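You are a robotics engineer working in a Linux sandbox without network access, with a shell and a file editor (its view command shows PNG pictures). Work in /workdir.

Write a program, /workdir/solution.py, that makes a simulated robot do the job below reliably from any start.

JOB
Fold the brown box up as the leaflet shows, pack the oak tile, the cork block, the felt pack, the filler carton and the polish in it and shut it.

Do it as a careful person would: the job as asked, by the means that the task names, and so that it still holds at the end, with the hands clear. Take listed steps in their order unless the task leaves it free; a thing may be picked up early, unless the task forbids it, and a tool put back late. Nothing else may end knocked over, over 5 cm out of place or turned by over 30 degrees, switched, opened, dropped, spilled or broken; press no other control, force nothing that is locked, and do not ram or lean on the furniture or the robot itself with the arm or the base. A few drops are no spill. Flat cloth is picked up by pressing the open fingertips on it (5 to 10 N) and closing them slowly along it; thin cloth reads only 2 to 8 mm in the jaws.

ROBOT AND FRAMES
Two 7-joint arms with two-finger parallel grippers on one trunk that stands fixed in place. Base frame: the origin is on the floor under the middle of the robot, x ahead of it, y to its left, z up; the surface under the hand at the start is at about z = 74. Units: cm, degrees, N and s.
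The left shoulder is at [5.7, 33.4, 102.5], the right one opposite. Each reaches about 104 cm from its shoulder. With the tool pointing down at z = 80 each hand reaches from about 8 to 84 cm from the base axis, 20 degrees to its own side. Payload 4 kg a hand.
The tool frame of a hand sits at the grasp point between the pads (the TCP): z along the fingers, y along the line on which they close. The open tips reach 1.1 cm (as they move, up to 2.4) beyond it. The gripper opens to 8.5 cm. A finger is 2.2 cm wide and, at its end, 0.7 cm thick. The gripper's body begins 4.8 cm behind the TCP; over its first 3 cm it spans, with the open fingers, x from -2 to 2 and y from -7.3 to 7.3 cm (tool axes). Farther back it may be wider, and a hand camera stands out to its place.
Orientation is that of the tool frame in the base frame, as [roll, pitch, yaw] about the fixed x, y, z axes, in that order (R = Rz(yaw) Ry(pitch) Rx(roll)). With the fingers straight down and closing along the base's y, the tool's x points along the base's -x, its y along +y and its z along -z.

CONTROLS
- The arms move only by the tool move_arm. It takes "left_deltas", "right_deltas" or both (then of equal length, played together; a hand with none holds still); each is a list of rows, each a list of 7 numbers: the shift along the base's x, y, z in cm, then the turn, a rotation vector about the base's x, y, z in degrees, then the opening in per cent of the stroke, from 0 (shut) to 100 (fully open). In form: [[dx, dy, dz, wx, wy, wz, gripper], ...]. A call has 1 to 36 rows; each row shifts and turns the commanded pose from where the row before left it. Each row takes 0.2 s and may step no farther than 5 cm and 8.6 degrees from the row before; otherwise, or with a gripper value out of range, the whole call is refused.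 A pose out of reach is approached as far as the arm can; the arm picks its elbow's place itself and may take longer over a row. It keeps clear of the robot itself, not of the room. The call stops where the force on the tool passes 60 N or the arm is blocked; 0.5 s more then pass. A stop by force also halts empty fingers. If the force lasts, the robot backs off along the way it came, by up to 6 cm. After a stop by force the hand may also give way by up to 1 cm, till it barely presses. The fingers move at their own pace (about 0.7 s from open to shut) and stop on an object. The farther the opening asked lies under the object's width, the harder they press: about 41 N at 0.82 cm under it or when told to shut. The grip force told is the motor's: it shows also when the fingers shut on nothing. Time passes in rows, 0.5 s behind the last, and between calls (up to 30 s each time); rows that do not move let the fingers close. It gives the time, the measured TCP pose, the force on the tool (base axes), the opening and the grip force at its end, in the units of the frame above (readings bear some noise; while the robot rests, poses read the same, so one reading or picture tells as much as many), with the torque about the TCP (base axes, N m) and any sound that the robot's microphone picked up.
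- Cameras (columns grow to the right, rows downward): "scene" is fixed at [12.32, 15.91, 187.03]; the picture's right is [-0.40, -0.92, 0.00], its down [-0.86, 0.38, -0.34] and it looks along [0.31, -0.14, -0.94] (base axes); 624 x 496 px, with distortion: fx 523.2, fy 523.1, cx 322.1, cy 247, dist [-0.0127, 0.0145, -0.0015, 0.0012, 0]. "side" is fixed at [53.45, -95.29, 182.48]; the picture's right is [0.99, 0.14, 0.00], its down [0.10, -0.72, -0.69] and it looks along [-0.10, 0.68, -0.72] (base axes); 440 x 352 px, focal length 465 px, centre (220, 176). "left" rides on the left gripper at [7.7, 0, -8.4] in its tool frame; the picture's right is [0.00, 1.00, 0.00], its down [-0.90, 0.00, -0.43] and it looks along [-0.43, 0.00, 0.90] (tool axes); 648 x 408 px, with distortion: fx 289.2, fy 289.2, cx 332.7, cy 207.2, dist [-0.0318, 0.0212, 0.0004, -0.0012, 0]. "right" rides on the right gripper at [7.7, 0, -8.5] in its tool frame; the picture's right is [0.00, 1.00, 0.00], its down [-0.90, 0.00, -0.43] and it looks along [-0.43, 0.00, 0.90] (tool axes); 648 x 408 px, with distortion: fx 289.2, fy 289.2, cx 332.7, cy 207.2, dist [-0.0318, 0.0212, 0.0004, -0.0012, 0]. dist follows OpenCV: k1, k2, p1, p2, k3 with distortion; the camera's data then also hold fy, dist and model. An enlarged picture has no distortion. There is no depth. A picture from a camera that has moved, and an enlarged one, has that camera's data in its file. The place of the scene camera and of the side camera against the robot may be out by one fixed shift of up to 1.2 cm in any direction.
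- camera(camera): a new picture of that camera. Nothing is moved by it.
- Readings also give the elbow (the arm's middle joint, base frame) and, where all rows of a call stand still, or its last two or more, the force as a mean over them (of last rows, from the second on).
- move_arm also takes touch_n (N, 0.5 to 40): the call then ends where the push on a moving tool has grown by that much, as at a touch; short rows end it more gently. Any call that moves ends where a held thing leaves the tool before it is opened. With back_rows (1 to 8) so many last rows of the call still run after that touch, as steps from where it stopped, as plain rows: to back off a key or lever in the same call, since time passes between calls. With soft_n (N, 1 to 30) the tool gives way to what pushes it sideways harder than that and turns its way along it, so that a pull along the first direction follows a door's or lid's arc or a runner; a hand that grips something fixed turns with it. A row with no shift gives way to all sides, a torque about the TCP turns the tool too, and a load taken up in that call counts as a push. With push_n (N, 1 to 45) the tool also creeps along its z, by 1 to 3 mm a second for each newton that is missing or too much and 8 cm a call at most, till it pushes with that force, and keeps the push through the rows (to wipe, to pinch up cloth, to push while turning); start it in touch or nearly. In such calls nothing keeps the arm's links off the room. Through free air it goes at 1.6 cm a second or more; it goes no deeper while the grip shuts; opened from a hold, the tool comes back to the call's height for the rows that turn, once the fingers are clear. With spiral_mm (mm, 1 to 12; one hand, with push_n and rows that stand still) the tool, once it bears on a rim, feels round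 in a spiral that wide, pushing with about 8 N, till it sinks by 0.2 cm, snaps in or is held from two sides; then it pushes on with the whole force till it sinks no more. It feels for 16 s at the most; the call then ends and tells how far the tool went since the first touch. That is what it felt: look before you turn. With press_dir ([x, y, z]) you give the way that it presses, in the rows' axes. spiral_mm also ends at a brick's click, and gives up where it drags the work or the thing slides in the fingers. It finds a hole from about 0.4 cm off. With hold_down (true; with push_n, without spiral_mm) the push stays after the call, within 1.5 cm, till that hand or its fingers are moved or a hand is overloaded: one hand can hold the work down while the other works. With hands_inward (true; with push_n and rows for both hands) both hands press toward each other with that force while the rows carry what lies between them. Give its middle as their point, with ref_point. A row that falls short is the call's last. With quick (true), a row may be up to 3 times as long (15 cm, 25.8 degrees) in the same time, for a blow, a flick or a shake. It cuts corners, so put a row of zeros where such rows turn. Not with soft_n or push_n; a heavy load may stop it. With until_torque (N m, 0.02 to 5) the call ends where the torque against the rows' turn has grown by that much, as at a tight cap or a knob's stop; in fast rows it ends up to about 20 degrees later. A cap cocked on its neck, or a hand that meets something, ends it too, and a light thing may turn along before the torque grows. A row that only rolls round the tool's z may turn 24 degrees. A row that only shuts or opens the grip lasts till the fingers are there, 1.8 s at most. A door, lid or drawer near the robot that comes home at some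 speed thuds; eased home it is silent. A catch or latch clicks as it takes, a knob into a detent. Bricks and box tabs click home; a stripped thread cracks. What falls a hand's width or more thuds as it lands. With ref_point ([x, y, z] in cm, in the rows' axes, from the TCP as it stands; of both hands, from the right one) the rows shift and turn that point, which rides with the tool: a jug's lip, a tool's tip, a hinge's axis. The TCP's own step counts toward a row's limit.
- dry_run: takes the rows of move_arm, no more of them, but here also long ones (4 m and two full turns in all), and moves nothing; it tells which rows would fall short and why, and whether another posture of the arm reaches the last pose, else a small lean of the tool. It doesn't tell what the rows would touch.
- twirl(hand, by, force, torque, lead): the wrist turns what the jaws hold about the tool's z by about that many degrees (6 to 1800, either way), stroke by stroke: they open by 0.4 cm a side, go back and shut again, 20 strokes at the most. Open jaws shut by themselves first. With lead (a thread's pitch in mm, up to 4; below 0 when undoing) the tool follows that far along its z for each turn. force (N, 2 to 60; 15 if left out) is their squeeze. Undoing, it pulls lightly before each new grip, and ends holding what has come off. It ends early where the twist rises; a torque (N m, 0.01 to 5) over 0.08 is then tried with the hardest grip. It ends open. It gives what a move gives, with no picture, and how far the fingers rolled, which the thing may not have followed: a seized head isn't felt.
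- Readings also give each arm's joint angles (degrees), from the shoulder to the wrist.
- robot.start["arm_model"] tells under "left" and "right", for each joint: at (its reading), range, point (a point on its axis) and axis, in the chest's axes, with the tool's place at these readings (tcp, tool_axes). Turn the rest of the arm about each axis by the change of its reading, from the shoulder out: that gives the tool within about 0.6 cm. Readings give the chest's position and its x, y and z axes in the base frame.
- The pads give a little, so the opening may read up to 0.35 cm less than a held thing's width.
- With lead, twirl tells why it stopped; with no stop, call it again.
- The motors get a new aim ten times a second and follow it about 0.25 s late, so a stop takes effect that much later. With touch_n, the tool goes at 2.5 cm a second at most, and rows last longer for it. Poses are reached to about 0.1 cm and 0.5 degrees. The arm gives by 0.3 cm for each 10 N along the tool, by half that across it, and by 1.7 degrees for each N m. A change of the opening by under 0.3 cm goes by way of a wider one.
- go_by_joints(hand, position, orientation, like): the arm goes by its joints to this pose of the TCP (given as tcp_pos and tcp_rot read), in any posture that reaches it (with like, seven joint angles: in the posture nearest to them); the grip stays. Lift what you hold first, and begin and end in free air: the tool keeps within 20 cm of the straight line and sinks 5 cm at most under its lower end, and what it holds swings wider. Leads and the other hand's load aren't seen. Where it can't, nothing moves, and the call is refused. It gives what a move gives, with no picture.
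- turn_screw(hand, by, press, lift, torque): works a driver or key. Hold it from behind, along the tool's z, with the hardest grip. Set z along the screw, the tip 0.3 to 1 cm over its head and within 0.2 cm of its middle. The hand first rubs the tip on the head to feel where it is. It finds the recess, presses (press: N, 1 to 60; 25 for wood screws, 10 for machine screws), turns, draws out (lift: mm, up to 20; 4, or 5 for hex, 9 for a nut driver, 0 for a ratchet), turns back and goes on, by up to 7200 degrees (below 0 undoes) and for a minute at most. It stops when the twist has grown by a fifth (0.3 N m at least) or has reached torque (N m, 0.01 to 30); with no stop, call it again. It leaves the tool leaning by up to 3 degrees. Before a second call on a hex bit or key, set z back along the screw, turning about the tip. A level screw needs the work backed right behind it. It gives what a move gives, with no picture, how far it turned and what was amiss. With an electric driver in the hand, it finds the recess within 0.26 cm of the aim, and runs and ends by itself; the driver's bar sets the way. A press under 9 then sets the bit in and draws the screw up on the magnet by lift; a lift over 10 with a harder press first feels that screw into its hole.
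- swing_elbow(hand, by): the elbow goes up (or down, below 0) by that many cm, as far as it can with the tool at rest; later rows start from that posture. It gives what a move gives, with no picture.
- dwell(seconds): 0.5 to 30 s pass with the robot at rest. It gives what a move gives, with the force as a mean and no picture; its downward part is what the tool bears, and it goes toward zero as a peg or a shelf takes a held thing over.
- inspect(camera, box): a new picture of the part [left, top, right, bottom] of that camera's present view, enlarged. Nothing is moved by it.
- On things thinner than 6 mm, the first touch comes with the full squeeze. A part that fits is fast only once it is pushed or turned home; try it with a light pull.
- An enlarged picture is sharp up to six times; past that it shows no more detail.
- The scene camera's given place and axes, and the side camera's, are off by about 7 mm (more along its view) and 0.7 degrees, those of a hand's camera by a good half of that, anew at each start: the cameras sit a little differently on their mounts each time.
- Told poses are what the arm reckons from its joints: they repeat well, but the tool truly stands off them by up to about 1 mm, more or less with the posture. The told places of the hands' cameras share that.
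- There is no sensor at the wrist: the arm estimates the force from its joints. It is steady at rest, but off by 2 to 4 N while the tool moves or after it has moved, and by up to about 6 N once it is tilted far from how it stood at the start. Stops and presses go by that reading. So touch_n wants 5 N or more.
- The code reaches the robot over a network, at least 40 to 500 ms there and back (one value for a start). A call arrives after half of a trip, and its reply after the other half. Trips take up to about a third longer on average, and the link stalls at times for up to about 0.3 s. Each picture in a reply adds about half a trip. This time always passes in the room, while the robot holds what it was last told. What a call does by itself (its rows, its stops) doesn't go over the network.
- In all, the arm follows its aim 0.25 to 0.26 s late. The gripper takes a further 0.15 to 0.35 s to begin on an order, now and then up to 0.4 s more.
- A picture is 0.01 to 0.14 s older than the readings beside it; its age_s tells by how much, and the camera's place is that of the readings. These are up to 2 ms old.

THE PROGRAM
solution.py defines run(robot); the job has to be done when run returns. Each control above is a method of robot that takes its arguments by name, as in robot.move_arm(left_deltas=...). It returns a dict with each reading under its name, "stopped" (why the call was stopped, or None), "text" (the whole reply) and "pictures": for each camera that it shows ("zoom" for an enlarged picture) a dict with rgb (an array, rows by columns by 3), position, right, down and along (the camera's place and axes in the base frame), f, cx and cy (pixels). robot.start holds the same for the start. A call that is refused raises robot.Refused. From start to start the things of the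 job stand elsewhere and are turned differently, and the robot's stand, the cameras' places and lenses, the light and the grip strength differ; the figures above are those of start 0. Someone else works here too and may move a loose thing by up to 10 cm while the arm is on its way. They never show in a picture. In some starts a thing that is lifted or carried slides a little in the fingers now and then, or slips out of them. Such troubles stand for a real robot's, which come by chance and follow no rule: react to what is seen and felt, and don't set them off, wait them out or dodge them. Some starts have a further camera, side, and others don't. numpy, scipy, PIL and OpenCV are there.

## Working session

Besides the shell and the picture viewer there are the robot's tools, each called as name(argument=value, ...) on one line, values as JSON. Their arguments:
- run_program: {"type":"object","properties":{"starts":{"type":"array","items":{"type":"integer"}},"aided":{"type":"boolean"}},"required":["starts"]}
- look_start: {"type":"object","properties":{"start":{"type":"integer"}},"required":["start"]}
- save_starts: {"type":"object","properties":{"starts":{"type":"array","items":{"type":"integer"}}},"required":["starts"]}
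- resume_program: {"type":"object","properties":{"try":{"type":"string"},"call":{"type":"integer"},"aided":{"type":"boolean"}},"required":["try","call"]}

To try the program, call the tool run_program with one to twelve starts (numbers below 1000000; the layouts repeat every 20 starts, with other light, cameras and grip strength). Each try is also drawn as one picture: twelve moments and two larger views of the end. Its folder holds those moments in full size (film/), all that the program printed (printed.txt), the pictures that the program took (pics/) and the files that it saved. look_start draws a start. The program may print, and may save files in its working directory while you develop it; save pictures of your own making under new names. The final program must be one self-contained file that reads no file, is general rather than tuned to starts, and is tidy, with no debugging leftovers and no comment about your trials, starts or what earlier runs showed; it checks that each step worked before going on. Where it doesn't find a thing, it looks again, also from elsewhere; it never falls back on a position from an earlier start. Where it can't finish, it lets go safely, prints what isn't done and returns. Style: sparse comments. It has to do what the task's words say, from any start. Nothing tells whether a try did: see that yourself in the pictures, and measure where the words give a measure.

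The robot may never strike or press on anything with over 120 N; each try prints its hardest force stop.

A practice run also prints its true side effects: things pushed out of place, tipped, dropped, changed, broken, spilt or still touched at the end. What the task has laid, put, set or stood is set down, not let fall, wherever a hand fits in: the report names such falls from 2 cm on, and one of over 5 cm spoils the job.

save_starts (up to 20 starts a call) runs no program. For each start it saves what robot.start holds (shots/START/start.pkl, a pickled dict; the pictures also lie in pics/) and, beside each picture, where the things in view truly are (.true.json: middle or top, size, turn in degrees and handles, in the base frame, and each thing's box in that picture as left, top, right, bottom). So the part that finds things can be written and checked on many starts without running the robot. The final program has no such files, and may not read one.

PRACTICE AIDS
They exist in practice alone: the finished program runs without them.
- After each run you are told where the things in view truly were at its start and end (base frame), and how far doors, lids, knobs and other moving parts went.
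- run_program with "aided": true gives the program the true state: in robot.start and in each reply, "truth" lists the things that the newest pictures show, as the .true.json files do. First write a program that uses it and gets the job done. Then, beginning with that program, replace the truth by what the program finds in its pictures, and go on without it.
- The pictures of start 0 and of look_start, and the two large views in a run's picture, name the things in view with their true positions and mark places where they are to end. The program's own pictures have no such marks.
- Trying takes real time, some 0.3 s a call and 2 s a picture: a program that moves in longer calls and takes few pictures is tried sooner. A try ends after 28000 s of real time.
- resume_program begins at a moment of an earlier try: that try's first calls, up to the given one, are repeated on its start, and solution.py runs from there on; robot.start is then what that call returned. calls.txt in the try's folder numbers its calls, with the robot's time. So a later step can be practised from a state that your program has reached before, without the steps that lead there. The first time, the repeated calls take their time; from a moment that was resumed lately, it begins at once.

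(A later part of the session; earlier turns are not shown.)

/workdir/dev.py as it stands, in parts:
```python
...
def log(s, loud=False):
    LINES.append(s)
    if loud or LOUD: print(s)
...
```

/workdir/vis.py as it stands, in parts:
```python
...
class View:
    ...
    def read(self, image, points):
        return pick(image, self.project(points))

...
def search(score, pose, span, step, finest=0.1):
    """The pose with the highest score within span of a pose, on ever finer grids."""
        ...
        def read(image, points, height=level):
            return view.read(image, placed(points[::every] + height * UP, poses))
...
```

run_program(starts=[6,13,16,19], aided=true)

```text
start 6: the program ran to its end; ended at 710 s after 416 calls; force stops 0; side effects: none; picture: runs/035_start6/film.png
truly, at the start (base frame, cm): brown box middle [56.0, 3.6, 74.1], turned -7.0 degrees; oak tile middle [70.5, 50.8, 74.9], turned 162.0 degrees; brown box inside top [56.0, 3.8, 74.3], turned -7.0 degrees; cork block middle [50.4, 53.1, 74.9], turned 1.0 degrees; felt pack middle [41.2, -23.9, 74.9], turned -175.0 degrees; filler carton middle [61.7, -33.3, 74.8], turned -79.0 degrees; polish middle [43.1, -35.5, 74.9], turned -130.0 degrees; brown box left lid wing middle [47.8, 31.0, 74.1], turned to 0.0 degrees (shut 90.0, open 0.0); brown box lid middle [59.3, 29.2, 74.1], turned to 0.0 degrees (shut 90.0, open 0.0); brown box left back ear middle [45.2, 18.2, 74.1], turned to 0.0 degrees (shut 90.0, open 0.0); brown box left front ear middle [41.8, -7.9, 74.1], turned to -0.0 degrees (shut 90.0, open 0.0); brown box back wall middle [57.7, 16.7, 74.1], turned to -0.0 degrees (shut 90.0, open 0.0); brown box inner wall middle [53.7, -14.9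, 74.1], turned to 0.0 degrees (shut 90.0, open 0.0); brown box lid flap middle [60.8, 41.2, 74.1], turned to 0.0 degrees (shut 90.0, open 0.0); brown box wall top middle [54.0, -12.1, 74.1], turned to 0.0 degrees (shut 90.0, open 0.0); brown box front wall middle [54.4, -9.4, 74.1], turned to -0.0 degrees (shut 90.0, open 0.0)
truly, at the end (base frame, cm): brown box middle [55.8, 4.9, 74.1], turned -8.0 degrees; brown box lid middle [55.9, 5.6, 79.0], turned to 92.8 degrees (shut 90.0, open 0.0); brown box wall top middle [54.4, -5.4, 79.0], turned to 94.4 degrees (shut 90.0, open 0.0); brown box front wall middle [54.3, -5.7, 76.6], turned to 89.4 degrees (shut 90.0, open 0.0); brown box lid flap middle [54.5, -4.5, 77.0], turned to 86.8 degrees (shut 90.0, open 0.0); brown box inner wall middle [54.4, -5.0, 76.6], turned to 84.7 degrees (shut 90.0, open 0.0); brown box left lid wing middle [46.3, 6.6, 77.1], turned to 92.9 degrees (shut 90.0, open 0.0); brown box right lid wing middle [65.3, 3.9, 77.1], turned to 94.0 degrees (shut 90.0, open 0.0); brown box left side middle [45.7, 6.3, 76.6], turned to 90.3 degrees (shut 90.0, open 0.0); brown box right side middle [65.8, 3.5, 76.6], turned to 90.3 degrees (shut 90.0, open 0.0); brown box back wall middle [57.3, 15.6, 76.6], turned to 87.4 degrees (shut 90.0, open 0.0); leaflet middle [84.4, -1.2, 87.3], turned -96.0 degrees
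truly, parts that move: brown box left lid wing turns from 90 (shut) to 0 (open) degrees: 0 at the start, 0 to 158.5 on the way, 92.9 at the end; brown box lid turns from 90 (shut) to 0 (open) degrees: 0 at the start, -1.6 to 92.8 on the way, 92.8 at the end; brown box left back ear turns from 90 (shut) to 0 (open) degrees: 0 at the start, -76.3 to 163.8 on the way, 89.6 at the end; brown box left front ear turns from 90 (shut) to 0 (open) degrees: -0 at the start, -76.4 to 163.5 on the way, 89.6 at the end; brown box back wall turns from 90 (shut) to 0 (open) degrees: -0 at the start, -0.2 to 90.6 on the way, 87.4 at the end; brown box inner wall turns from 90 (shut) to 0 (open) degrees: 0 at the start, -1 to 109.1 on the way, 84.7 at the end; brown box lid flap turns from 90 (shut) to 0 (open) degrees: 0 at the start, 0 to 101.6 on the way, 86.8 at the end; brown box wall top turns from 90 (shut) to 0 (open) degrees: 0 at the start, 0 to 98.3 on the way, 94.4 at the end
Could not shut the lid: the lid is bent by only 81 degrees
Could not shut the lid: the lid is bent by only 81 degrees
DONE #416 t709 cpu110

start 13: the program ran to its end; ended at 248 s after 162 calls; force stops 0; side effects: none; picture: runs/035_start13/film.png
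truly, at the start (base frame, cm): brown box middle [56.8, -22.0, 74.1], turned -23.0 degrees; oak tile middle [78.6, 30.9, 74.9], turned -145.0 degrees; brown box inside top [56.9, -21.8, 74.3], turned -23.0 degrees; cork block middle [50.7, 23.3, 74.9], turned -89.0 degrees; felt pack middle [53.0, -52.0, 74.9], turned 128.0 degrees; filler carton middle [77.1, -52.7, 74.8], turned -96.0 degrees; polish middle [42.9, -43.3, 74.9], turned -112.0 degrees; brown box inner wall middle [49.6, -39.2, 74.1], turned to 0.0 degrees (shut 90.0, open 0.0); brown box wall top middle [50.7, -36.7, 74.1], turned to 0.0 degrees (shut 90.0, open 0.0); brown box front wall middle [51.7, -34.1, 74.1], turned to -0.0 degrees (shut 90.0, open 0.0); brown box left front ear middle [40.1, -29.3, 74.1], turned to -0.0 degrees (shut 90.0, open 0.0); brown box right front ear middle [63.3, -39.1, 74.1], turned to -0.0 degrees (shut 90.0, open 0.0); brown box left back ear middle [50.2, -5.1, 74.1], turned to 0.0 degrees (shut 90.0, open 0.0); brown box left lid wing middle [56.1, 6.6, 74.1], turned to 0.0 degrees (shut 90.0, open 0.0); brown box left side middle [45.2, -17.1, 74.1], turned to 0.0 degrees (shut 90.0, open 0.0); brown box right side middle [68.4, -26.8, 74.1], turned to 0.0 degrees (shut 90.0, open 0.0)
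truly, at the end (base frame, cm): brown box middle [56.5, -23.1, 74.1], turned -24.0 degrees; oak tile middle [78.6, 30.9, 74.9], turned -145.0 degrees; brown box inside top [56.6, -22.9, 74.3], turned -24.0 degrees; cork block middle [50.7, 23.3, 74.9], turned -89.0 degrees; felt pack middle [53.0, -52.0, 74.9], turned 128.0 degrees; filler carton middle [77.1, -52.7, 74.8], turned -96.0 degrees; polish middle [42.9, -43.4, 74.9], turned -111.0 degrees; brown box left back ear middle [53.8, -10.7, 76.8], turned to 92.5 degrees (shut 90.0, open 0.0); brown box right back ear middle [67.9, -16.6, 76.9], turned to 84.6 degrees (shut 90.0, open 0.0); brown box inner wall middle [48.8, -40.1, 74.2], turned to 0.0 degrees (shut 90.0, open 0.0); brown box back wall middle [62.0, -11.1, 74.2], turned to 0.0 degrees (shut 90.0, open 0.0); brown box wall top middle [50.0, -37.6, 74.2], turned to 0.0 degrees (shut 90.0, open 0.0); brown box left side middle [47.1, -18.8, 76.6], turned to 85.7 degrees (shut 90.0, open 0.0); brown box front wall middle [51.1, -35.0, 74.2], turned to 0.6 degrees (shut 90.0, open 0.0); brown box right side middle [66.1, -27.4, 76.6], turned to 83.1 degrees (shut 90.0, open 0.0); brown box right front ear middle [59.2, -35.5, 76.9], turned to 92.1 degrees (shut 90.0, open 0.0)
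truly, parts that move: brown box inner wall turns from 90 (shut) to 0 (open) degrees: 0 at the start, 0 to 0 on the way, 0 at the end; brown box wall top turns from 90 (shut) to 0 (open) degrees: 0 at the start, 0 to 0 on the way, 0 at the end; brown box front wall turns from 90 (shut) to 0 (open) degrees: -0 at the start, -0 to 0.9 on the way, 0.6 at the end; brown box left front ear turns from 90 (shut) to 0 (open) degrees: -0 at the start, -74 to 161.4 on the way, 91 at the end; brown box right front ear turns from 90 (shut) to 0 (open) degrees: -0 at the start, -76.1 to 162.9 on the way, 92.1 at the end; brown box left back ear turns from 90 (shut) to 0 (open) degrees: 0 at the start, -74 to 163.7 on the way, 92.5 at the end; brown box left lid wing turns from 90 (shut) to 0 (open) degrees: 0 at the start, 0 to 0 on the way, 0 at the end; brown box left side turns from 90 (shut) to 0 (open) degrees: 0 at the start, 0 to 159.5 on the way, 85.7 at the end
Could not raise the front wall: stopped in row 7 (left hand): the arm was blocked; the commanded pose is now the measured one
Could not raise the front wall: stopped in row 7 (left hand): the arm was blocked; the commanded pose is now the measured one
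Could not raise the front wall: stopped in row 7 (left hand): the arm was blocked; the commanded pose is now the measured one
Could not raise the front wall: stopped in row 7 (left hand): the arm was blocked; the commanded pose is now the measured one
FAILED raise the front wall

start 16: the program ran to its end; ended at 716 s after 454 calls; force stops 0; side effects: none; picture: runs/035_start16/film.png
truly, at the start (base frame, cm): brown box middle [53.4, -2.4, 74.1], turned -5.0 degrees; oak tile middle [73.3, 39.2, 74.9], turned -7.0 degrees; brown box inside top [53.4, -2.3, 74.3], turned -5.0 degrees; cork block middle [47.5, 43.9, 74.9], turned 37.0 degrees; felt pack middle [62.5, -35.9, 74.9], turned 33.0 degrees; filler carton middle [45.6, -31.6, 74.8], turned -125.0 degrees; polish middle [51.7, -44.0, 74.9], turned 120.0 degrees; brown box inner wall middle [51.7, -21.0, 74.1], turned to 0.0 degrees (shut 90.0, open 0.0); brown box wall top middle [52.0, -18.3, 74.1], turned to 0.0 degrees (shut 90.0, open 0.0); brown box front wall middle [52.2, -15.5, 74.1], turned to -0.0 degrees (shut 90.0, open 0.0); brown box left front ear middle [39.7, -14.5, 74.1], turned to -0.0 degrees (shut 90.0, open 0.0); brown box right front ear middle [64.8, -16.8, 74.1], turned to -0.0 degrees (shut 90.0, open 0.0); brown box left lid wing middle [44.1, 24.6, 74.1], turned to 0.0 degrees (shut 90.0, open 0.0); brown box left back ear middle [42.0, 11.7, 74.1], turned to 0.0 degrees (shut 90.0, open 0.0); brown box left side middle [40.8, -1.3, 74.1], turned to 0.0 degrees (shut 90.0, open 0.0); brown box lid middle [55.7, 23.2, 74.1], turned to 0.0 degrees (shut 90.0, open 0.0)
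truly, at the end (base frame, cm): brown box lid middle [51.0, -2.1, 78.9], turned to 93.2 degrees (shut 90.0, open 0.0); brown box wall top middle [49.7, -13.1, 79.0], turned to 94.3 degrees (shut 90.0, open 0.0); brown box front wall middle [49.7, -13.4, 76.6], turned to 89.5 degrees (shut 90.0, open 0.0); brown box lid flap middle [49.8, -12.2, 76.8], turned to 86.5 degrees (shut 90.0, open 0.0); brown box inner wall middle [49.8, -12.7, 76.6], turned to 84.8 degrees (shut 90.0, open 0.0); brown box left lid wing middle [41.5, -1.3, 77.0], turned to 93.0 degrees (shut 90.0, open 0.0); brown box right lid wing middle [60.5, -3.5, 77.0], turned to 93.2 degrees (shut 90.0, open 0.0); brown box left side middle [40.9, -1.6, 76.6], turned to 91.3 degrees (shut 90.0, open 0.0); brown box right side middle [61.0, -4.0, 76.6], turned to 91.4 degrees (shut 90.0, open 0.0); brown box back wall middle [52.2, 7.9, 76.6], turned to 87.5 degrees (shut 90.0, open 0.0); leaflet middle [79.4, -6.2, 87.3], turned -96.0 degrees
truly, parts that move: brown box inner wall turns from 90 (shut) to 0 (open) degrees: 0 at the start, -1.2 to 109.4 on the way, 84.8 at the end; brown box wall top turns from 90 (shut) to 0 (open) degrees: 0 at the start, -0.9 to 98.3 on the way, 94.3 at the end; brown box front wall turns from 90 (shut) to 0 (open) degrees: -0 at the start, -0 to 90.6 on the way, 89.5 at the end; brown box left front ear turns from 90 (shut) to 0 (open) degrees: -0 at the start, -75.7 to 164.4 on the way, 89.6 at the end; brown box right front ear turns from 90 (shut) to 0 (open) degrees: -0 at the start, -76.1 to 164.4 on the way, 89.6 at the end; brown box left lid wing turns from 90 (shut) to 0 (open) degrees: 0 at the start, 0 to 158.8 on the way, 93 at the end; brown box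 left back ear turns from 90 (shut) to 0 (open) degrees: 0 at the start, -75.6 to 162.4 on the way, 89.5 at the end; brown box left side turns from 90 (shut) to 0 (open) degrees: 0 at the start, 0 to 160 on the way, 91.3 at the end
Could not raise the front wall: the front wall is bent by only 0 degrees
Could not pack the polish: it is not in its place
Could not pack the polish: it is not in its place
Could not pack the polish: it is not in its place
DONE #454 t715 cpu130

start 19: the program ran to its end; ended at 576 s after 363 calls; force stops 0; side effects: none; picture: runs/035_start19/film.png
truly, at the start (base frame, cm): brown box middle [44.4, -8.1, 74.1], turned -8.0 degrees; oak tile middle [54.0, 41.9, 74.9], turned -46.0 degrees; brown box inside top [44.4, -7.9, 74.3], turned -8.0 degrees; cork block middle [43.0, 44.5, 74.9], turned -150.0 degrees; felt pack middle [53.0, -39.2, 74.9], turned -134.0 degrees; filler carton middle [43.8, -43.1, 74.8], turned 90.0 degrees; polish middle [35.4, -35.6, 74.9], turned -123.0 degrees; brown box right back ear middle [58.6, 3.2, 74.1], turned to 0.0 degrees (shut 90.0, open 0.0); brown box back wall middle [46.2, 4.9, 74.1], turned to -0.0 degrees (shut 90.0, open 0.0); brown box right lid wing middle [59.5, 16.2, 74.1], turned to 0.0 degrees (shut 90.0, open 0.0); brown box lid middle [47.9, 17.4, 74.1], turned to 0.0 degrees (shut 90.0, open 0.0); brown box right side middle [56.9, -9.8, 74.1], turned to 0.0 degrees (shut 90.0, open 0.0); brown box left lid wing middle [36.4, 19.3, 74.1], turned to 0.0 degrees (shut 90.0, open 0.0); brown box left back ear middle [33.7, 6.6, 74.1], turned to 0.0 degrees (shut 90.0, open 0.0); brown box lid flap middle [49.6, 29.5, 74.1], turned to 0.0 degrees (shut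 90.0, open 0.0); brown box inner wall middle [41.8, -26.6, 74.1], turned to 0.0 degrees (shut 90.0, open 0.0)
truly, at the end (base frame, cm): brown box inside top [44.2, -7.5, 74.3], turned -7.0 degrees; brown box wall top middle [42.9, -17.9, 79.0], turned to 93.1 degrees (shut 90.0, open 0.0); brown box lid middle [44.2, -6.9, 79.0], turned to 93.0 degrees (shut 90.0, open 0.0); brown box front wall middle [42.9, -18.2, 76.6], turned to 89.4 degrees (shut 90.0, open 0.0); brown box lid flap middle [43.0, -17.1, 76.8], turned to 86.6 degrees (shut 90.0, open 0.0); brown box inner wall middle [42.9, -17.5, 76.6], turned to 86.0 degrees (shut 90.0, open 0.0); brown box right lid wing middle [53.7, -8.4, 77.0], turned to 93.2 degrees (shut 90.0, open 0.0); brown box left lid wing middle [34.7, -6.1, 77.0], turned to 93.3 degrees (shut 90.0, open 0.0); brown box right side middle [54.2, -8.9, 76.6], turned to 90.3 degrees (shut 90.0, open 0.0); brown box left side middle [34.1, -6.4, 76.6], turned to 90.3 degrees (shut 90.0, open 0.0); brown box back wall middle [45.5, 3.1, 76.6], turned to 87.5 degrees (shut 90.0, open 0.0); leaflet middle [79.4, -11.2, 87.3], turned -96.0 degrees
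truly, parts that move: brown box right back ear turns from 90 (shut) to 0 (open) degrees: 0 at the start, -76 to 162.9 on the way, 89.4 at the end; brown box back wall turns from 90 (shut) to 0 (open) degrees: -0 at the start, -0.4 to 90.5 on the way, 87.5 at the end; brown box right lid wing turns from 90 (shut) to 0 (open) degrees: 0 at the start, 0 to 159.4 on the way, 93.2 at the end; brown box lid turns from 90 (shut) to 0 (open) degrees: 0 at the start, -1.6 to 93 on the way, 93 at the end; brown box right side turns from 90 (shut) to 0 (open) degrees: 0 at the start, 0 to 160.1 on the way, 90.3 at the end; brown box left lid wing turns from 90 (shut) to 0 (open) degrees: 0 at the start, 0 to 159.5 on the way, 93.3 at the end; brown box left back ear turns from 90 (shut) to 0 (open) degrees: 0 at the start, -76.8 to 161.1 on the way, 89.4 at the end; brown box lid flap turns from 90 (shut) to 0 (open) degrees: 0 at the start, 0 to 101.6 on the way, 86.6 at the end
Could not lock the front wall: stopped in row 3 (right hand): the held thing left the tool; the commanded pose is now the measured one
DONE #363 t576 cpu101
```

```bash
cd /workdir; mkdir -p my/v035 && cp geo.py vis.py rig.py plan.py job.py my/v035/; grep -h 'survey\|offsets' runs/035*/log.txt; echo; grep -A12 '^== 7' runs/035_start13/log.txt | cut -c1-170; echo; sed -n '/^== 7/,/^== 8/p' runs/035_start16/log.txt | cut -c1-170;  echo; sed -n '/^== 8/,/^== 9/p' runs/035_start19/log.txt | cut -c1-170
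```

```text
 survey #7 err[-0.1,0,0]
 offsets scene[0.3,1,-0,0.4,0.6,-0.3] right[0.2,-0,-0.2,-0,0.3,-0] left[0.4,-0.1,0.5,-0.4,-0.2,-0.3] side[0.4,0,0.8,0.3,0.2,0.2]
 survey #6 err[-0,-0,-0.2]
 offsets scene[-0.5,0.2,1.4,0.1,-0.8,-0.4] right[-0.5,0.2,0,-0.3,-0.2,0.3] left[-0.4,-0.3,-0.4,0.2,0.1,-0.1] side[-0,-0.1,0.2,-0,-0.1,0]
 survey #8 err[0,0.1,0.2]
 offsets scene[-0.8,0.3,0.8,0.1,0.3,-0.1] right[0.2,-0.2,0.4,0.1,-0,-0.2] left[-0.1,-0.2,1,0.1,-0,0.2] side[-0.3,0.4,0.1,-0.2,0,0.2]
 survey #6 err[0,0.1,-0.3]
 offsets scene[0.1,0.7,1.6,1.4,0.2,-0.5] right[0.2,-0,-0.2,-0.1,-0.1,-0.2] left[0.2,0,-0.2,-0.3,-0.3,-0] side[0,0.1,-0.6,-0.1,-0,0.2]

== 7 raise the front wall #106 t185
 plan r c2 [2.9,-23,9]A(-90;-0,-0) sw32 + l c7 [1.6,6,9]A(180;-16,8) sw32 gap5.4
 #107 t192 travel l:[1.5,6,9] F[-1,-0,2] r:[3,-23,9] F[-2,3,1] 
 look #111 err[-0,-0.1,-0.6]
 #112 t195 hold_down l:[1.6,5.9,1.5] F[-0,-1,2] r:[2.9,-22.7,0.8] F[-2,1,1] 
STOP #113 stopped in row 7 (left hand): the arm was blocked; the commanded pose is now the measured one
 #113 t198 hold_down l:[1.5,6,0.7] F[-1,-2,2] r:[2.9,-22.7,-0] F[-3,0,3] 
TROUBLE #113 stopped in row 7 (left hand): the arm was blocked; the commanded pose is now the measured one
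 #114 t199 let_go l:[0.6,6.5,3.3] F[-1,-1,0] 
 #115 t200 rise l:[0.6,6.4,8.8] F[1,-1,-0] 
 #116 t201 let_go r:[3,-22.7,2.9] F[-1,2,-0] 
 #117 t202 rise r:[3.1,-22.7,9] F[-2,3,-0] 
 look #121 err[-0.1,-0,-0.6] Fs=86/83

== 7 raise the front wall #117 t180
 plan r c8 [8.5,-23,9]A(90;8,-0) sw32 + l c4 [4.7,6,9]A(180;-16,-0) sw32 gap3.2
 #118 t187 travel l:[4.8,6.1,9] F[1,-1,-0] r:[8.5,-23,9] F[-1,1,-0] 
 look #122 err[-0,0,-0.5] Nfe=90/93
 #123 t191 hold_down l:[4.8,6.1,1.4] F[2,1,1] r:[7.7,-22.7,0.9] F[-0,-1,0] 
 #124 t192 hold_down l:[4.7,6,0.6] F[2,7,41] r:[7.7,-22.7,0] F[0,-0,3] 
 #125 t194 lift_edge r:[7.7,-22,0.2] F[1,-14,1] 
 #126 t198 lift_edge r:[7.6,-19.3,5.6] F[-1,0,-1] 
 #128 t204 raise_front r:[7.7,-22.6,0] F[-0,0,1] 
 #130 t214 raise_front r:[7.8,-6.6,3.3] F[0,0,1] 
 #131 t216 rise r:[7.7,-6.6,12] F[0,0,-1] 
 #132 t217 rise l:[4.8,6,9] F[1,2,-0] 
 look #136 err[-0,0,-0.5] fil[-0.3,0.4,-6.5] no-fel no-pol
TROUBLE #136 the front wall is bent by only 0 degrees
 #137 t221 let_go l:[4.2,6.1,11.9] F[1,0,-0] 
 #138 t222 let_go r:[8.3,-6.6,14.8] F[-1,-0,-1] 
 look #142 err[-0,0,-0.5] fil[-0.2,0.2,-7.2] no-fel no-pol
 plan r c7 [8.5,-23,9]A(90;8,-0) sw32 + l c4 [4.7,6,9]A(180;-16,-0) sw32 gap3.2
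 #143 t228 travel l:[4.8,6,9] F[2,-0,-0] r:[8.5,-22.9,8.9] F[-0,0,0] 
 look #147 err[-0,0,-0.5]
 #148 t231 hold_down l:[4.8,6,1.3] F[3,0,-1] r:[7.8,-22.7,0.9] F[0,-1,1] 
 #149 t232 hold_down l:[4.7,6,0.6] F[3,6,42] r:[7.7,-22.6,0] F[2,-0,4] 
 #150 t234 lift_edge r:[7.7,-22.3,0] F[-0,-17,2] 
 #151 t238 lift_edge r:[7.6,-19.2,5.6] F[-1,-1,-1] wt=2 
 #153 t244 raise_front r:[7.8,-22.5,0.2] F[-0,-1,1] 
 #155 t254 raise_front r:[7.9,-6.5,3.9] F[0,-1,9] iw=17 wt=98 fw=91 Ns=91 Fs=91 
 #156 t256 rise r:[7.9,-6.4,12.1] F[-0,-0,-1] iw=5 wt=55 fw=50 
 #157 t257 rise l:[4.8,6,9] F[1,0,-0] 
 look #161 err[0,0,-0.5] wt=61/55 iw=0/5 fil[-0.1,0.2,4.5] no-fel no-pol
== 8 lock the front wall #161 t257

== 8 lock the front wall #126 t206
 plan r c2 [0,-18.9,11.5]A(0;-0,-0) sw32 + l c2 [0,6,9]A(90;8,8) sw32 gap7.2
 #127 t213 travel l:[-0,6,9] F[0,1,1] r:[0,-18.9,11.6] F[2,-1,0] w5.84/0 box[-0,-0,-0.6,0] 
 elbow right 13->32 q[-12,24,-29,115,16,45,-34]
 look #132 err[0,0,0.6] wt=67/54 iw=0/12 Ns=95/90 Ffe=94/90
 #133 t219 hold_down l:[-0,6,1.3] F[1,-1,1] 
 #134 t220 hold_down l:[-0.1,6.1,0.4] F[-0,5,41] 
 #135 t224 lock_front r:[0,-9.9,2.8] F[0,0,5] w5.92/2 iw=32 fw=87 wt=91 
 #136 t226 lock_front r:[0,-9.5,1.2] F[1,-1,6] w2.89/3 iw=55 fw=89 wt=98 
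STOP #137 stopped in row 3 (right hand): the held thing left the tool; the commanded pose is now the measured one
 #137 t227 lock_front r:[-0,-9.8,1.2] F[0,-1,6] w2.16/38 iw=74 wt=89 
TROUBLE #137 stopped in row 3 (right hand): the held thing left the tool; the commanded pose is now the measured one
 #138 t228 let_go l:[0.3,6.4,3.3] F[1,0,-1] box[-0,0.5,0.4,0] iw=109 wt=71 
 #139 t230 rise l:[0.4,6.4,9] F[1,0,0] 
 #140 t232 let_go r:[0.1,-9.9,1.1] F[2,-1,1] w2.12/0 iw=101 wt=78 
 #141 t233 let_go r:[0.2,-10,4.1] F[1,-1,1] w2.12/0 
 #142 t234 rise r:[0.2,-10,9] F[0,-1,0] w2.12/0 
 look #146 err[0,0.1,0.1] fw=49/90 wt=67/78 iw=0/101 Ns=96/90 Ffe=94/90
 plan r c0 [0,-18.9,11.5]A(0;-0,-0) sw32 + l c2 [0,6,9]A(90;8,8) sw32 gap7.2
 #147 t238 travel l:[0.2,5.9,9] F[1,-0,1] r:[0.1,-18.9,11.5] F[1,-1,0] w5.80/0 box[-0,-0.1,-0.1,0] 
 look #151 err[0,0.1,0.1] wt=69/78 iw=0/101 Ns=96/90 Ffe=94/90
 #152 t241 hold_down l:[0.1,5.9,1.3] F[1,-0,0] 
 #153 t243 hold_down l:[0.1,5.9,0.4] F[1,4,40] 
 #154 t247 lock_front r:[-0.1,-10.1,2.4] F[0,-2,-1] w5.80/0 
 #155 t249 lock_front r:[0,-9.6,0.9] F[1,-1,1] w2.79/0 
SOUND #156 click, click
 #156 t250 lock_front r:[0,-10.4,1.1] F[-1,-3,0] w0.92/39 wt=80 
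 #157 t252 lock_front r:[0,-10.2,0.9] F[0,-1,1] w3.00/0 iw=99 
 #158 t253 lock_front r:[0,-10.2,6.6] F[1,0,-0] 
 #159 t256 lock_front r:[0.1,-10.1,5.2] F[-1,-1,28] iw=87 fw=90 wt=92 
 #160 t257 rise l:[0.2,5.9,9] F[0,0,1] r:[0.1,-10.1,8.9] F[0,-1,1] 
 look #164 err[0,0,0.1] iw=90/86 Ns=95/90 Ffe=94/90
== 9 fold the near wing up #164 t257
```

View /workdir/runs/035_start16/film.png

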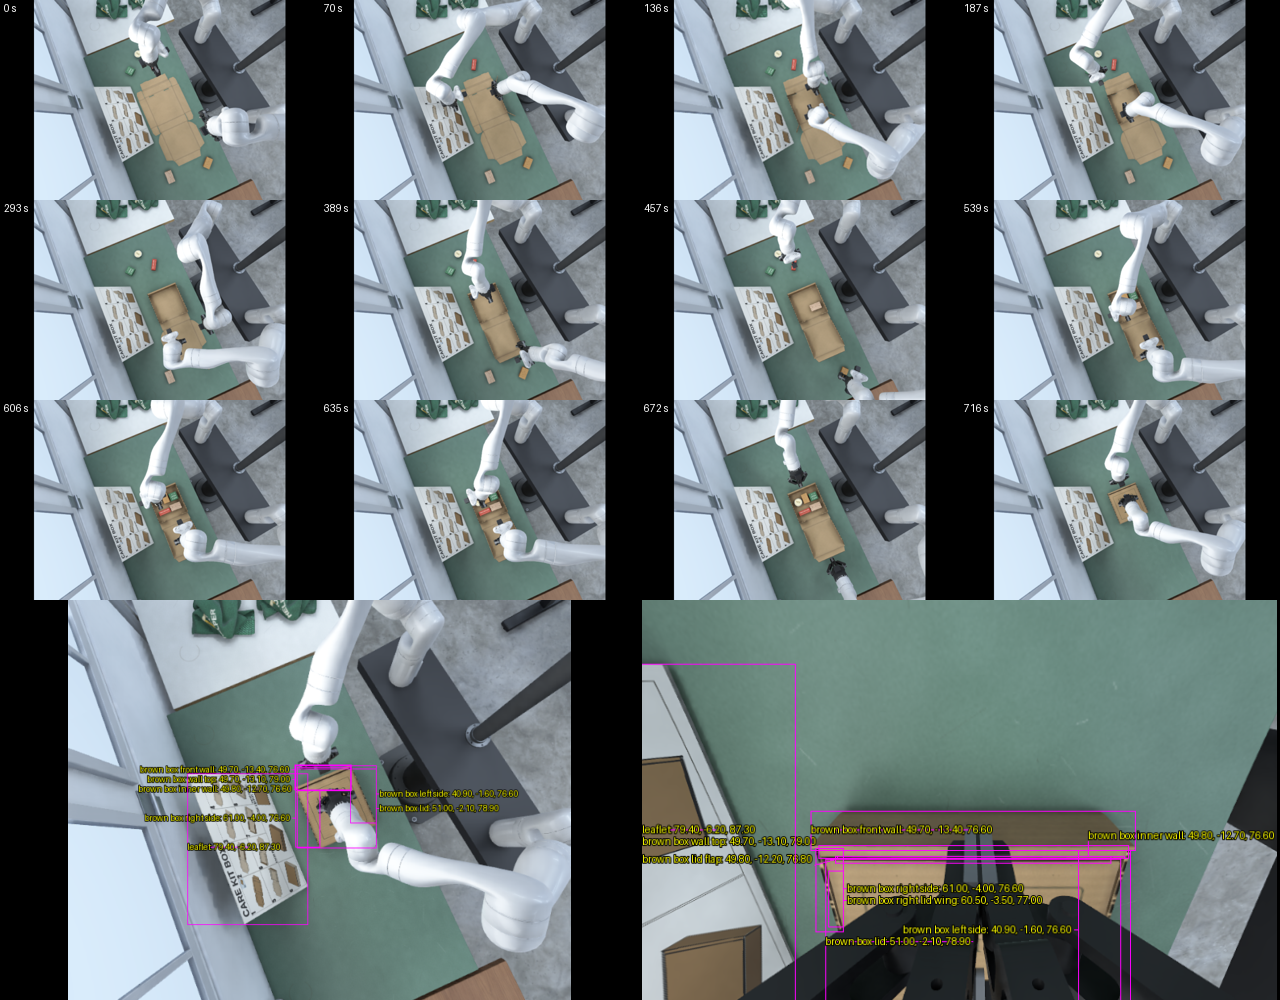

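```bash
cd /workdir && ls runs/035_start16/pics | head -8; ls runs/035_start16/pics | wc -l; du -sh runs; df -h . | tail -1; cat > lifts.py <<'E'
import sys,glob,re
for f in sorted(glob.glob(f'runs/{sys.argv[1]}*/log.txt')):
    L=open(f).read().split('\n'); step=plan=''
    for i,l in enumerate(L):
        if l.startswith('=='): step=l.split()[1]
        if l.startswith(' plan'): plan=l.split()[1]+re.search(r'A\(.*?\)',l).group()
        if ' lift_edge ' in l and ' lift_edge ' in L[i+1]:
            F=lambda x: re.findall(r'F(\[.*?\])',x); ang=lambda x: ' '.join(re.findall(r'\w+=-?\d+',x))
            rest=[x for x in L[i+2:i+12] if ' fold_panel ' in x or ' press_on ' in x]
            print(f[9:-8],step,plan,'hold',*F(L[i-1]),'in',F(l)[0],re.search(r',(-?[\d.]+)\] F',l).group(1),'up',F(L[i+1])[0],ang(L[i+1]),'|',*[re.sub(r' ?\w\we=-?\d+','',ang(x)) for x in rest],F(rest[-2])[0] if rest else '')
E
python3 lifts.py 035; sed -n '/^== 16/,/^== 18/p' runs/035_start16/log.txt | head -42 | cut -c1-150
```

```text
000_left.json
000_left.png
000_right.json
000_right.png
000_scene.json
000_scene.png
000_side.json
000_side.png
416
387M	runs
/dev/vda        252G  1.9G   80G   3% /
start13 1 lA(-180;-0,7) hold [6,-0,40] [2,-2,5] in [-14,-2,2] 0.1 up [-17,0,7] Ns=42 |  Ns=142  Ns=148  Ns=156  Ns=93 [-8,3,15]
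start13 2 rA(0;-0,-7) hold [-7,1,40] [-1,3,2] in [14,3,2] 0.1 up [14,2,8] Fs=48 |  Fs=140  Fs=145  Fs=149  Fs=159  Fs=93 [5,2,18]
start16 1 lA(-180;-0,-0) hold [6,1,38] [1,0,4] in [-15,-1,1] 0 up [-17,1,9] Ns=46 |  Ns=143  Ns=150  Ns=159  Ns=94 [-6,2,14]
start16 2 rA(180;-0,-7) hold [-3,1,40] [0,-0,3] in [17,-0,-0] 0 up [18,-0,7] Fs=47 |  Fs=140  Fs=145  Fs=149  Fs=158  Fs=94 [8,-3,17]
start16 7 rA(90;8,-0) hold [2,7,41] [0,-0,3] in [1,-14,1] 0.2 up [-1,0,-1]  | 
start16 7 rA(90;8,-0) hold [3,6,42] [2,-0,4] in [-0,-17,2] 0 up [-1,-1,-1] wt=2 | 
start16 9 rA(-180;-0,-7) hold [5,-1,38] [2,1,3] in [-18,1,1] 0 up [-18,-1,7] Nw=46 | Nw=158 Nw=94 [-3,-1,6]
start16 10 lA(0;-0,7) hold [-5,-1,40] [2,-0,2] in [18,-1,-1] 0.1 up [17,-0,9] Fw=51 | Fw=157 Fw=94 [6,-1,4]
start16 11 lA(90;-0,-0) hold [2,-8,40] [1,1,2] in [3,18,0] 0 up [2,5,3] flap=64 | flap=104 flap=51 [1,5,-2]
start19 1 rA(-180;-0,-0) hold [5,3,40] [-1,-1,0] in [-17,-1,2] -0 up [-17,-2,10] Ns=48 |  Ns=144  Ns=150  Ns=160  Ns=94 [-9,-4,15]
start19 2 lA(0;-0,7) hold [-5,-3,44] [1,1,3] in [17,1,0] 0.1 up [16,1,10] Fs=47 |  Fs=140  Fs=145  Fs=149  Fs=157  Fs=93 [9,-0,16]
start19 7 rA(90;-0,-0) hold [1,7,41] [1,-1,6] in [-1,-15,3] 0.1 up [1,-8,2] iw=14 fw=14 wt=28 | 
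start19 9 rA(-180;-0,-7) hold [5,1,42] [1,-1,1] in [-16,-1,1] 0.1 up [-19,-3,9] Nw=45 | Nw=158 Nw=94 [-2,-2,5]
start19 10 lA(0;-0,7) hold [-5,-2,39] [2,-0,2] in [19,-1,0] 0.1 up [18,1,11] Fw=50 | Fw=158 Fw=94 [5,-1,5]
start19 11 lA(90;-0,-0) hold [1,-10,40] [1,0,5] in [1,20,2] 0 up [-0,19,11] flap=43 | flap=102 flap=50 [2,6,-1]
start6 1 lA(-180;-0,-0) hold [5,-0,38] [2,0,6] in [-18,-1,4] 0.1 up [-19,0,9] Ns=44 |  Ns=144  Ns=150  Ns=160  Ns=94 [-6,3,16]
start6 2 rA(-0;-8,-7) hold [-5,1,43] [1,1,2] in [18,1,1] 0.3 up [15,-1,11] Fs=48 |  Fs=140  Fs=145  Fs=149  Fs=157  Fs=93 [8,-0,16]
start6 7 rA(-90;8,-0) hold [1,6,41] [0,-2,3] in [-0,-14,0] 0.1 up [0,-7,1] iw=14 wt=26 fw=15 | 
start6 9 rA(-180;-0,-14) hold [5,0,39] [-2,1,3] in [-16,2,2] 0.1 up [-18,-1,6] Nw=42 | Nw=158 Nw=94 [-2,-0,6]
start6 10 lA(0;-0,7) hold [-7,1,39] [1,2,4] in [20,-1,0] 0.2 up [19,0,9] Fw=52 | Fw=159 Fw=95 [6,1,6]
start6 11 lA(90;-0,-0) hold [0,-7,41] [1,1,5] in [3,18,2] 0.1 up [-1,16,11] flap=44 | flap=102 flap=50 [0,6,2]
== 16 pack the filler carton #311 t515
 plan r c2 [-2.1,-29.4,6.2]A(61;-0,-0) sw32 + l c3 [0,30,18]A(-90;-0,-0) sw32 gap10.4
 plan r c2 [-2.1,-29.4,6.2]A(61;-0,-0) sw32 + l c3 [0,30,18]A(-90;-0,-0) sw32 gap10.4
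 #312 t521 travel l:[0,30,18] F[1,-1,0] r:[-2.2,-29.4,6.3] F[-0,-1,0] w5.18/0 
 look #316 err[0,-0.1,0.5] wt=81/95 iw=91/85 lid=2/-2 Nfe=84/90 no-cor
 plan r c0 [-2.1,-29.1,6.2]A(61;-0,-0) sw32 + l c2 [0,30,18]A(-90;-0,-0) sw32 gap10.4
 #317 t526 pack r:[-2.1,-29,0.3] F[1,0,1] w5.18/0 
 #318 t528 pack r:[-2.1,-29,0.3] F[0,0,1] w2.99/29 
 #319 t529 rise r:[-2.2,-29,9] F[0,-1,-2] w2.99/28 
 #320 t532 travel l:[-0,30,18.1] F[1,-1,1] r:[4.1,4.6,7.5] F[0,-1,-1] w2.99/28 
 #321 t533 pack r:[4.1,4.5,1.8] F[1,-0,0] w2.99/28 
STOP #322 stopped in row 5 (right hand): the force on the tool changed by as much as was asked; the commanded pose now lies on the row's line, as far 
 #322 t535 pack r:[4.1,4.5,0.5] F[1,0,2] w2.99/28 
 #323 t537 pack r:[4.1,4.5,0.5] F[1,-0,1] w3.67/0 
 #324 t538 pack r:[4.1,4.5,3.5] F[0,-0,0] w3.67/0 
 #325 t539 rise r:[4.1,4.5,9] F[1,-1,-0] w3.67/0 
 look #329 err[0.1,-0,0.5] wt=80/95 iw=91/85 lid=2/-2 Nfe=82/90
== 17 pack the polish #329 t539
 plan r c9 [5.3,-41,6.1]A(-23;-8,4) sw32 + l c0 [0,22,18]A(-90;-0,-0) sw32 gap9.9
 plan r c9 [5.3,-41,6.1]A(-23;-8,4) sw32 + l c0 [0,22,18]A(-90;-0,-0) sw32 gap9.9
 #330 t547 travel l:[-0,22,18] F[1,-1,0] r:[5.3,-41,6.1] F[1,-1,-0] w7.49/0 
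 elbow right 14->32 q[-27,35,-22,109,29,33,-44]
 look #335 err[0,-0,0.5] wt=79/95 iw=91/85 lid=2/-2 Nfe=83/90 no-cor
 plan r c8 [5.7,-40.8,6.1]A(-49;6,-7) sw32 + l c0 [0,22,18]A(-90;-0,-0) sw32 gap12.5
 #336 t553 rise r:[5.4,-41.1,9] F[1,-2,-1] w7.49/0 
 #337 t555 travel l:[0,22.1,18.1] F[2,-0,0] r:[5.7,-40.7,6.1] F[0,-1,1] w7.49/0 
 #338 t557 pack r:[5.7,-40.7,0.1] F[0,-1,2] w7.49/0 
 #339 t559 pack r:[5.7,-40.7,0.1] F[1,-1,2] w5.36/28 
 #340 t560 rise r:[5.7,-40.7,9] F[1,-0,-1] w5.36/28 
 #341 t564 travel l:[0,22.1,18.1] F[2,0,1] r:[5.5,-3.1,7.4] F[1,-1,0] w5.36/28 
 elbow right 47->32 q[4,62,-52,64,39,78,-57]
 #343 t566 pack r:[5.5,-3.2,1.6] F[-0,-1,1] w5.36/29 
 #344 t568 pack r:[5.5,-3.2,0.4] F[-2,-2,6] w5.36/28 
 #345 t569 pack r:[5.5,-3.1,0.5] F[-1,-1,1] w6.01/0 
 #346 t570 pack r:[6,-3.2,3.4] F[-0,-0,-0] w6.01/0 
 #347 t571 rise r:[6,-3.3,9.1] F[-0,-1,-1] w6.01/0 
 look #351 err[0.1,-0,0.6] wt=77/95 iw=92/85 lid=2/-2 Nfe=83/90 no-pol
TROUBLE #351 it is not in its place
 #352 t575 let_go l:[0.1,22.1,21.1] F[1,-0,-0] 
 #353 t576 let_go r:[6.5,-3.3,11.9] F[0,-0,-1] w6.01/0 
 look #357 err[0.1,-0,0.5] wt=76/95 iw=92/85 lid=2/-2 Nfe=83/90 Ffe=85/90
 plan r c13 [5.4,-3.2,6.2]A(23;-0,-0) sw32 + l c0 [0,22,18]A(-90;-0,-0) sw32 gap10.4
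```

```bash
cd /workdir && sed -n '/^== 12/,/^== 14/p;/^== 18/,$p' runs/035_start19/log.txt | cut -c1-150; grep -h TROUBLE -B1 runs/035_start6/log.txt
```

```text
== 12 raise the back wall #218 t346
 plan l c7 [-0.6,35.9,7]A(0;-24,-0) sw32 + r c14 [0,0,9]A(0;8,-24) sw32 gap3.6
 #219 t356 travel l:[-0.6,35.7,7] F[0,-1,0] w6.99/0 r:[0,-0.1,9] F[-0,-2,-0] 
 elbow right 10->32 q[4,34,-16,108,-26,39,-4]
 look #224 err[0.1,0.1,0.2] wt=88/93 iw=91/87 Ffe=94/90
 #225 t362 hold_down r:[-0.1,0,1.5] F[-1,-2,1] l:[-0.6,35.7,1.4] F[1,0,0] w6.99/0 
 #226 t363 hold_down r:[-0,-0,0.5] F[-1,-1,30] 
 #227 t367 raise_back l:[-0.6,35.8,1.4] F[2,2,1] w0.29/34 flap=90 
 #229 t380 raise_back l:[-0.7,4.7,25.9] F[-1,3,-4] w0.33/33 bw=90 flap=5 
 #230 t381 raise_back l:[-0.6,20.8,24.3] F[1,1,2] w0.29/34 bw=62 lid=5 flap=37 
 #231 t383 raise_back l:[-2.7,20.6,28.3] F[2,0,1] w6.01/0 bw=30 flap=33 
 #232 t385 rise r:[0,-0,9] F[-2,-2,1] 
 look #236 err[0,0.1,0.2] wt=87/93 iw=91/87 lid=1/5 Ffe=94/90 cor[0.1,-0.5,-5.8]
== 13 pack the oak tile #236 t385
 plan l c0 [3.8,50.1,6.1]A(51;-0,-0) sw32 + r c5 [0,-18,18]A(90;-0,-0) sw32 gap7.3
 plan l c0 [3.8,50.1,6.1]A(51;-0,-0) sw32 + r c5 [0,-18,18]A(90;-0,-0) sw32 gap7.3
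 #237 t391 travel l:[3.8,50,6] F[-0,0,1] w6.60/0 r:[0,-18,18] F[1,-1,0] lid=-2 
 look #241 err[0,0,0.3] wt=86/93 iw=91/87 lid=2/-2 Ffe=93/90
 plan l c0 [4,50.4,6.1]A(51;-0,-0) sw32 + r c3 [0,-18,18]A(90;-0,-0) sw32 gap7.3
 #242 t395 pack l:[4,50.3,0] F[1,-1,1] w6.60/0 
 #243 t397 pack l:[3.9,50.4,0] F[0,-0,-0] w4.39/38 
 #244 t399 rise l:[3.9,50.3,9] F[0,0,-1] w4.39/38 
 #245 t406 travel l:[-4.4,4,7.4] F[1,1,0] w4.39/38 r:[0,-18,18] F[-0,-1,1] 
 elbow left 75->32 q[9,71,-85,91,70,85,88]
 #248 t410 pack l:[-4.4,4.1,1.5] F[0,0,0] w4.39/38 
STOP #249 stopped in row 5 (left hand): the force on the tool changed by as much as was asked; the commanded pose now lies on the row's line, as far a
 #249 t412 pack l:[-4.4,4.1,0.4] F[1,-0,3] w4.39/38 
 #250 t414 pack l:[-4.4,4.1,0.3] F[1,-0,2] w5.08/0 
 #251 t415 pack l:[-4.4,4.1,3.3] F[1,0,-0] w5.08/0 
 #252 t416 rise l:[-4.5,4.1,9.1] F[0,0,1] w5.08/0 
 look #256 err[0,0,0.3] wt=85/93 iw=91/87 lid=2/-2 Ffe=93/90
== 14 pack the cork block #256 t416
== 18 shut the lid #333 t522
 plan l c7 [0,38.4,3.2]A(90;-0,35) sw12 + r c46 [0,-10.9,9]A(-90;-0,-33) sw12 gap6.5
 #334 t532 travel l:[-0,38.4,3.2] F[-1,-1,1] r:[-0,-10.9,9] F[-1,-1,1] 
 elbow right 30->12 q[-39,40,-48,123,-10,24,-87]
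 look #339 err[0,0,0.3] wt=74/93 iw=94/87 lid=2/-2 Ffe=93/90 cor[0,0.9,-1.4]
 #340 t538 hold_down r:[-0,-10.9,5.8] F[-1,-1,1] 
 #341 t540 hold_down r:[0,-11,4.9] F[2,-3,22] 
 #342 t546 shut_lid l:[-0,7,7.4] F[-1,3,6] bw=90 lid=58 
 #343 t549 shut_lid r:[0,-17.5,5.8] F[2,-1,-0] 
 #344 t550 shut_lid l:[-0.1,6.8,6.3] F[2,-1,5] lid=81 
 #345 t551 shut_lid r:[0,-14.8,5.8] F[1,-2,1] 
 #346 t552 shut_lid l:[-0.1,6.8,6.4] F[1,3,7] r:[0,-13.3,5.7] F[2,-5,1] lid=78 flap=57 
 #347 t553 shut_lid l:[-0.1,6.8,6.5] F[-1,6,9] r:[0,-11.7,5.7] F[0,-6,-1] lid=75 flap=84 
 #348 t554 shut_lid l:[-0.1,6.9,6.6] F[0,10,11] r:[0,-10.2,5.8] F[0,-12,2] bw=87 lid=78 flap=101 
 #349 t556 shut_lid r:[0,-10.4,5.2] F[2,-9,22] Fbe=89 lid=80 
 #350 t557 shut_lid l:[-0,-2.2,13.2] F[0,-1,1] 
 #351 t559 shut_lid l:[-0.2,-3.5,10.2] F[-0,0,1] 
 #352 t560 shut_lid l:[-0.2,-3.8,9.2] F[0,-0,1] 
 #353 t561 shut_lid l:[-0.1,-3.8,8.9] F[-3,6,12] 
 #354 t562 shut_lid l:[-0.1,-4,8.1] F[-2,7,15] lid=84 
 #355 t562 shut_lid l:[-0,-4,8] F[-4,8,20] 
 #356 t564 shut_lid r:[0,-13.4,6.1] F[1,-0,-0] lid=88 flap=90 
 #357 t571 shut_lid l:[-0,-4.6,5.7] F[0,1,1] lid=93 flap=87 
 #358 t572 rise l:[-0.1,-4.6,9.1] F[1,0,0] r:[0.1,-13.3,9] F[0,0,-1] 
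 look #363 err[0,-0,0.1] wt=73/93 iw=94/86 Ffe=93/90 Fbe=94/89 cor[0,0.8,-1.4] no-oak no-cor no-fel no-fil no-pol
DONE #363 t576 cpu101
 look #346 err[-0,-0.1,-0.1] wt=80/94 iw=91/85 flap=90/18 Nfe=84/90 Nbe=95/89 Ffe=84/90 Fbe=93/89 oak[-0.1,-0.8,0.2] fel[-0.1,-0.8,-0.1] fil[-0.1,-0.7,-0.5] pol[-0.1,-0.7,-0] no-oak no-cor no-fel no-fil no-pol
TROUBLE #346 the lid is bent by only 81 degrees
--
 look #381 err[-0,-0,-0.2] wt=80/94 iw=91/85 flap=90/18 Nfe=85/90 Nbe=95/89 Nw=97/93 Ffe=84/90 oak[-0.2,-1.4,0.2] cor[-0.1,-0.6,-0.5] fel[-0,-0.8,0.9] fil[-0.2,-1.3,-0.5] pol[0,-0.8,-0] no-oak no-cor no-fel no-fil no-pol
TROUBLE #381 the lid is bent by only 81 degrees
```

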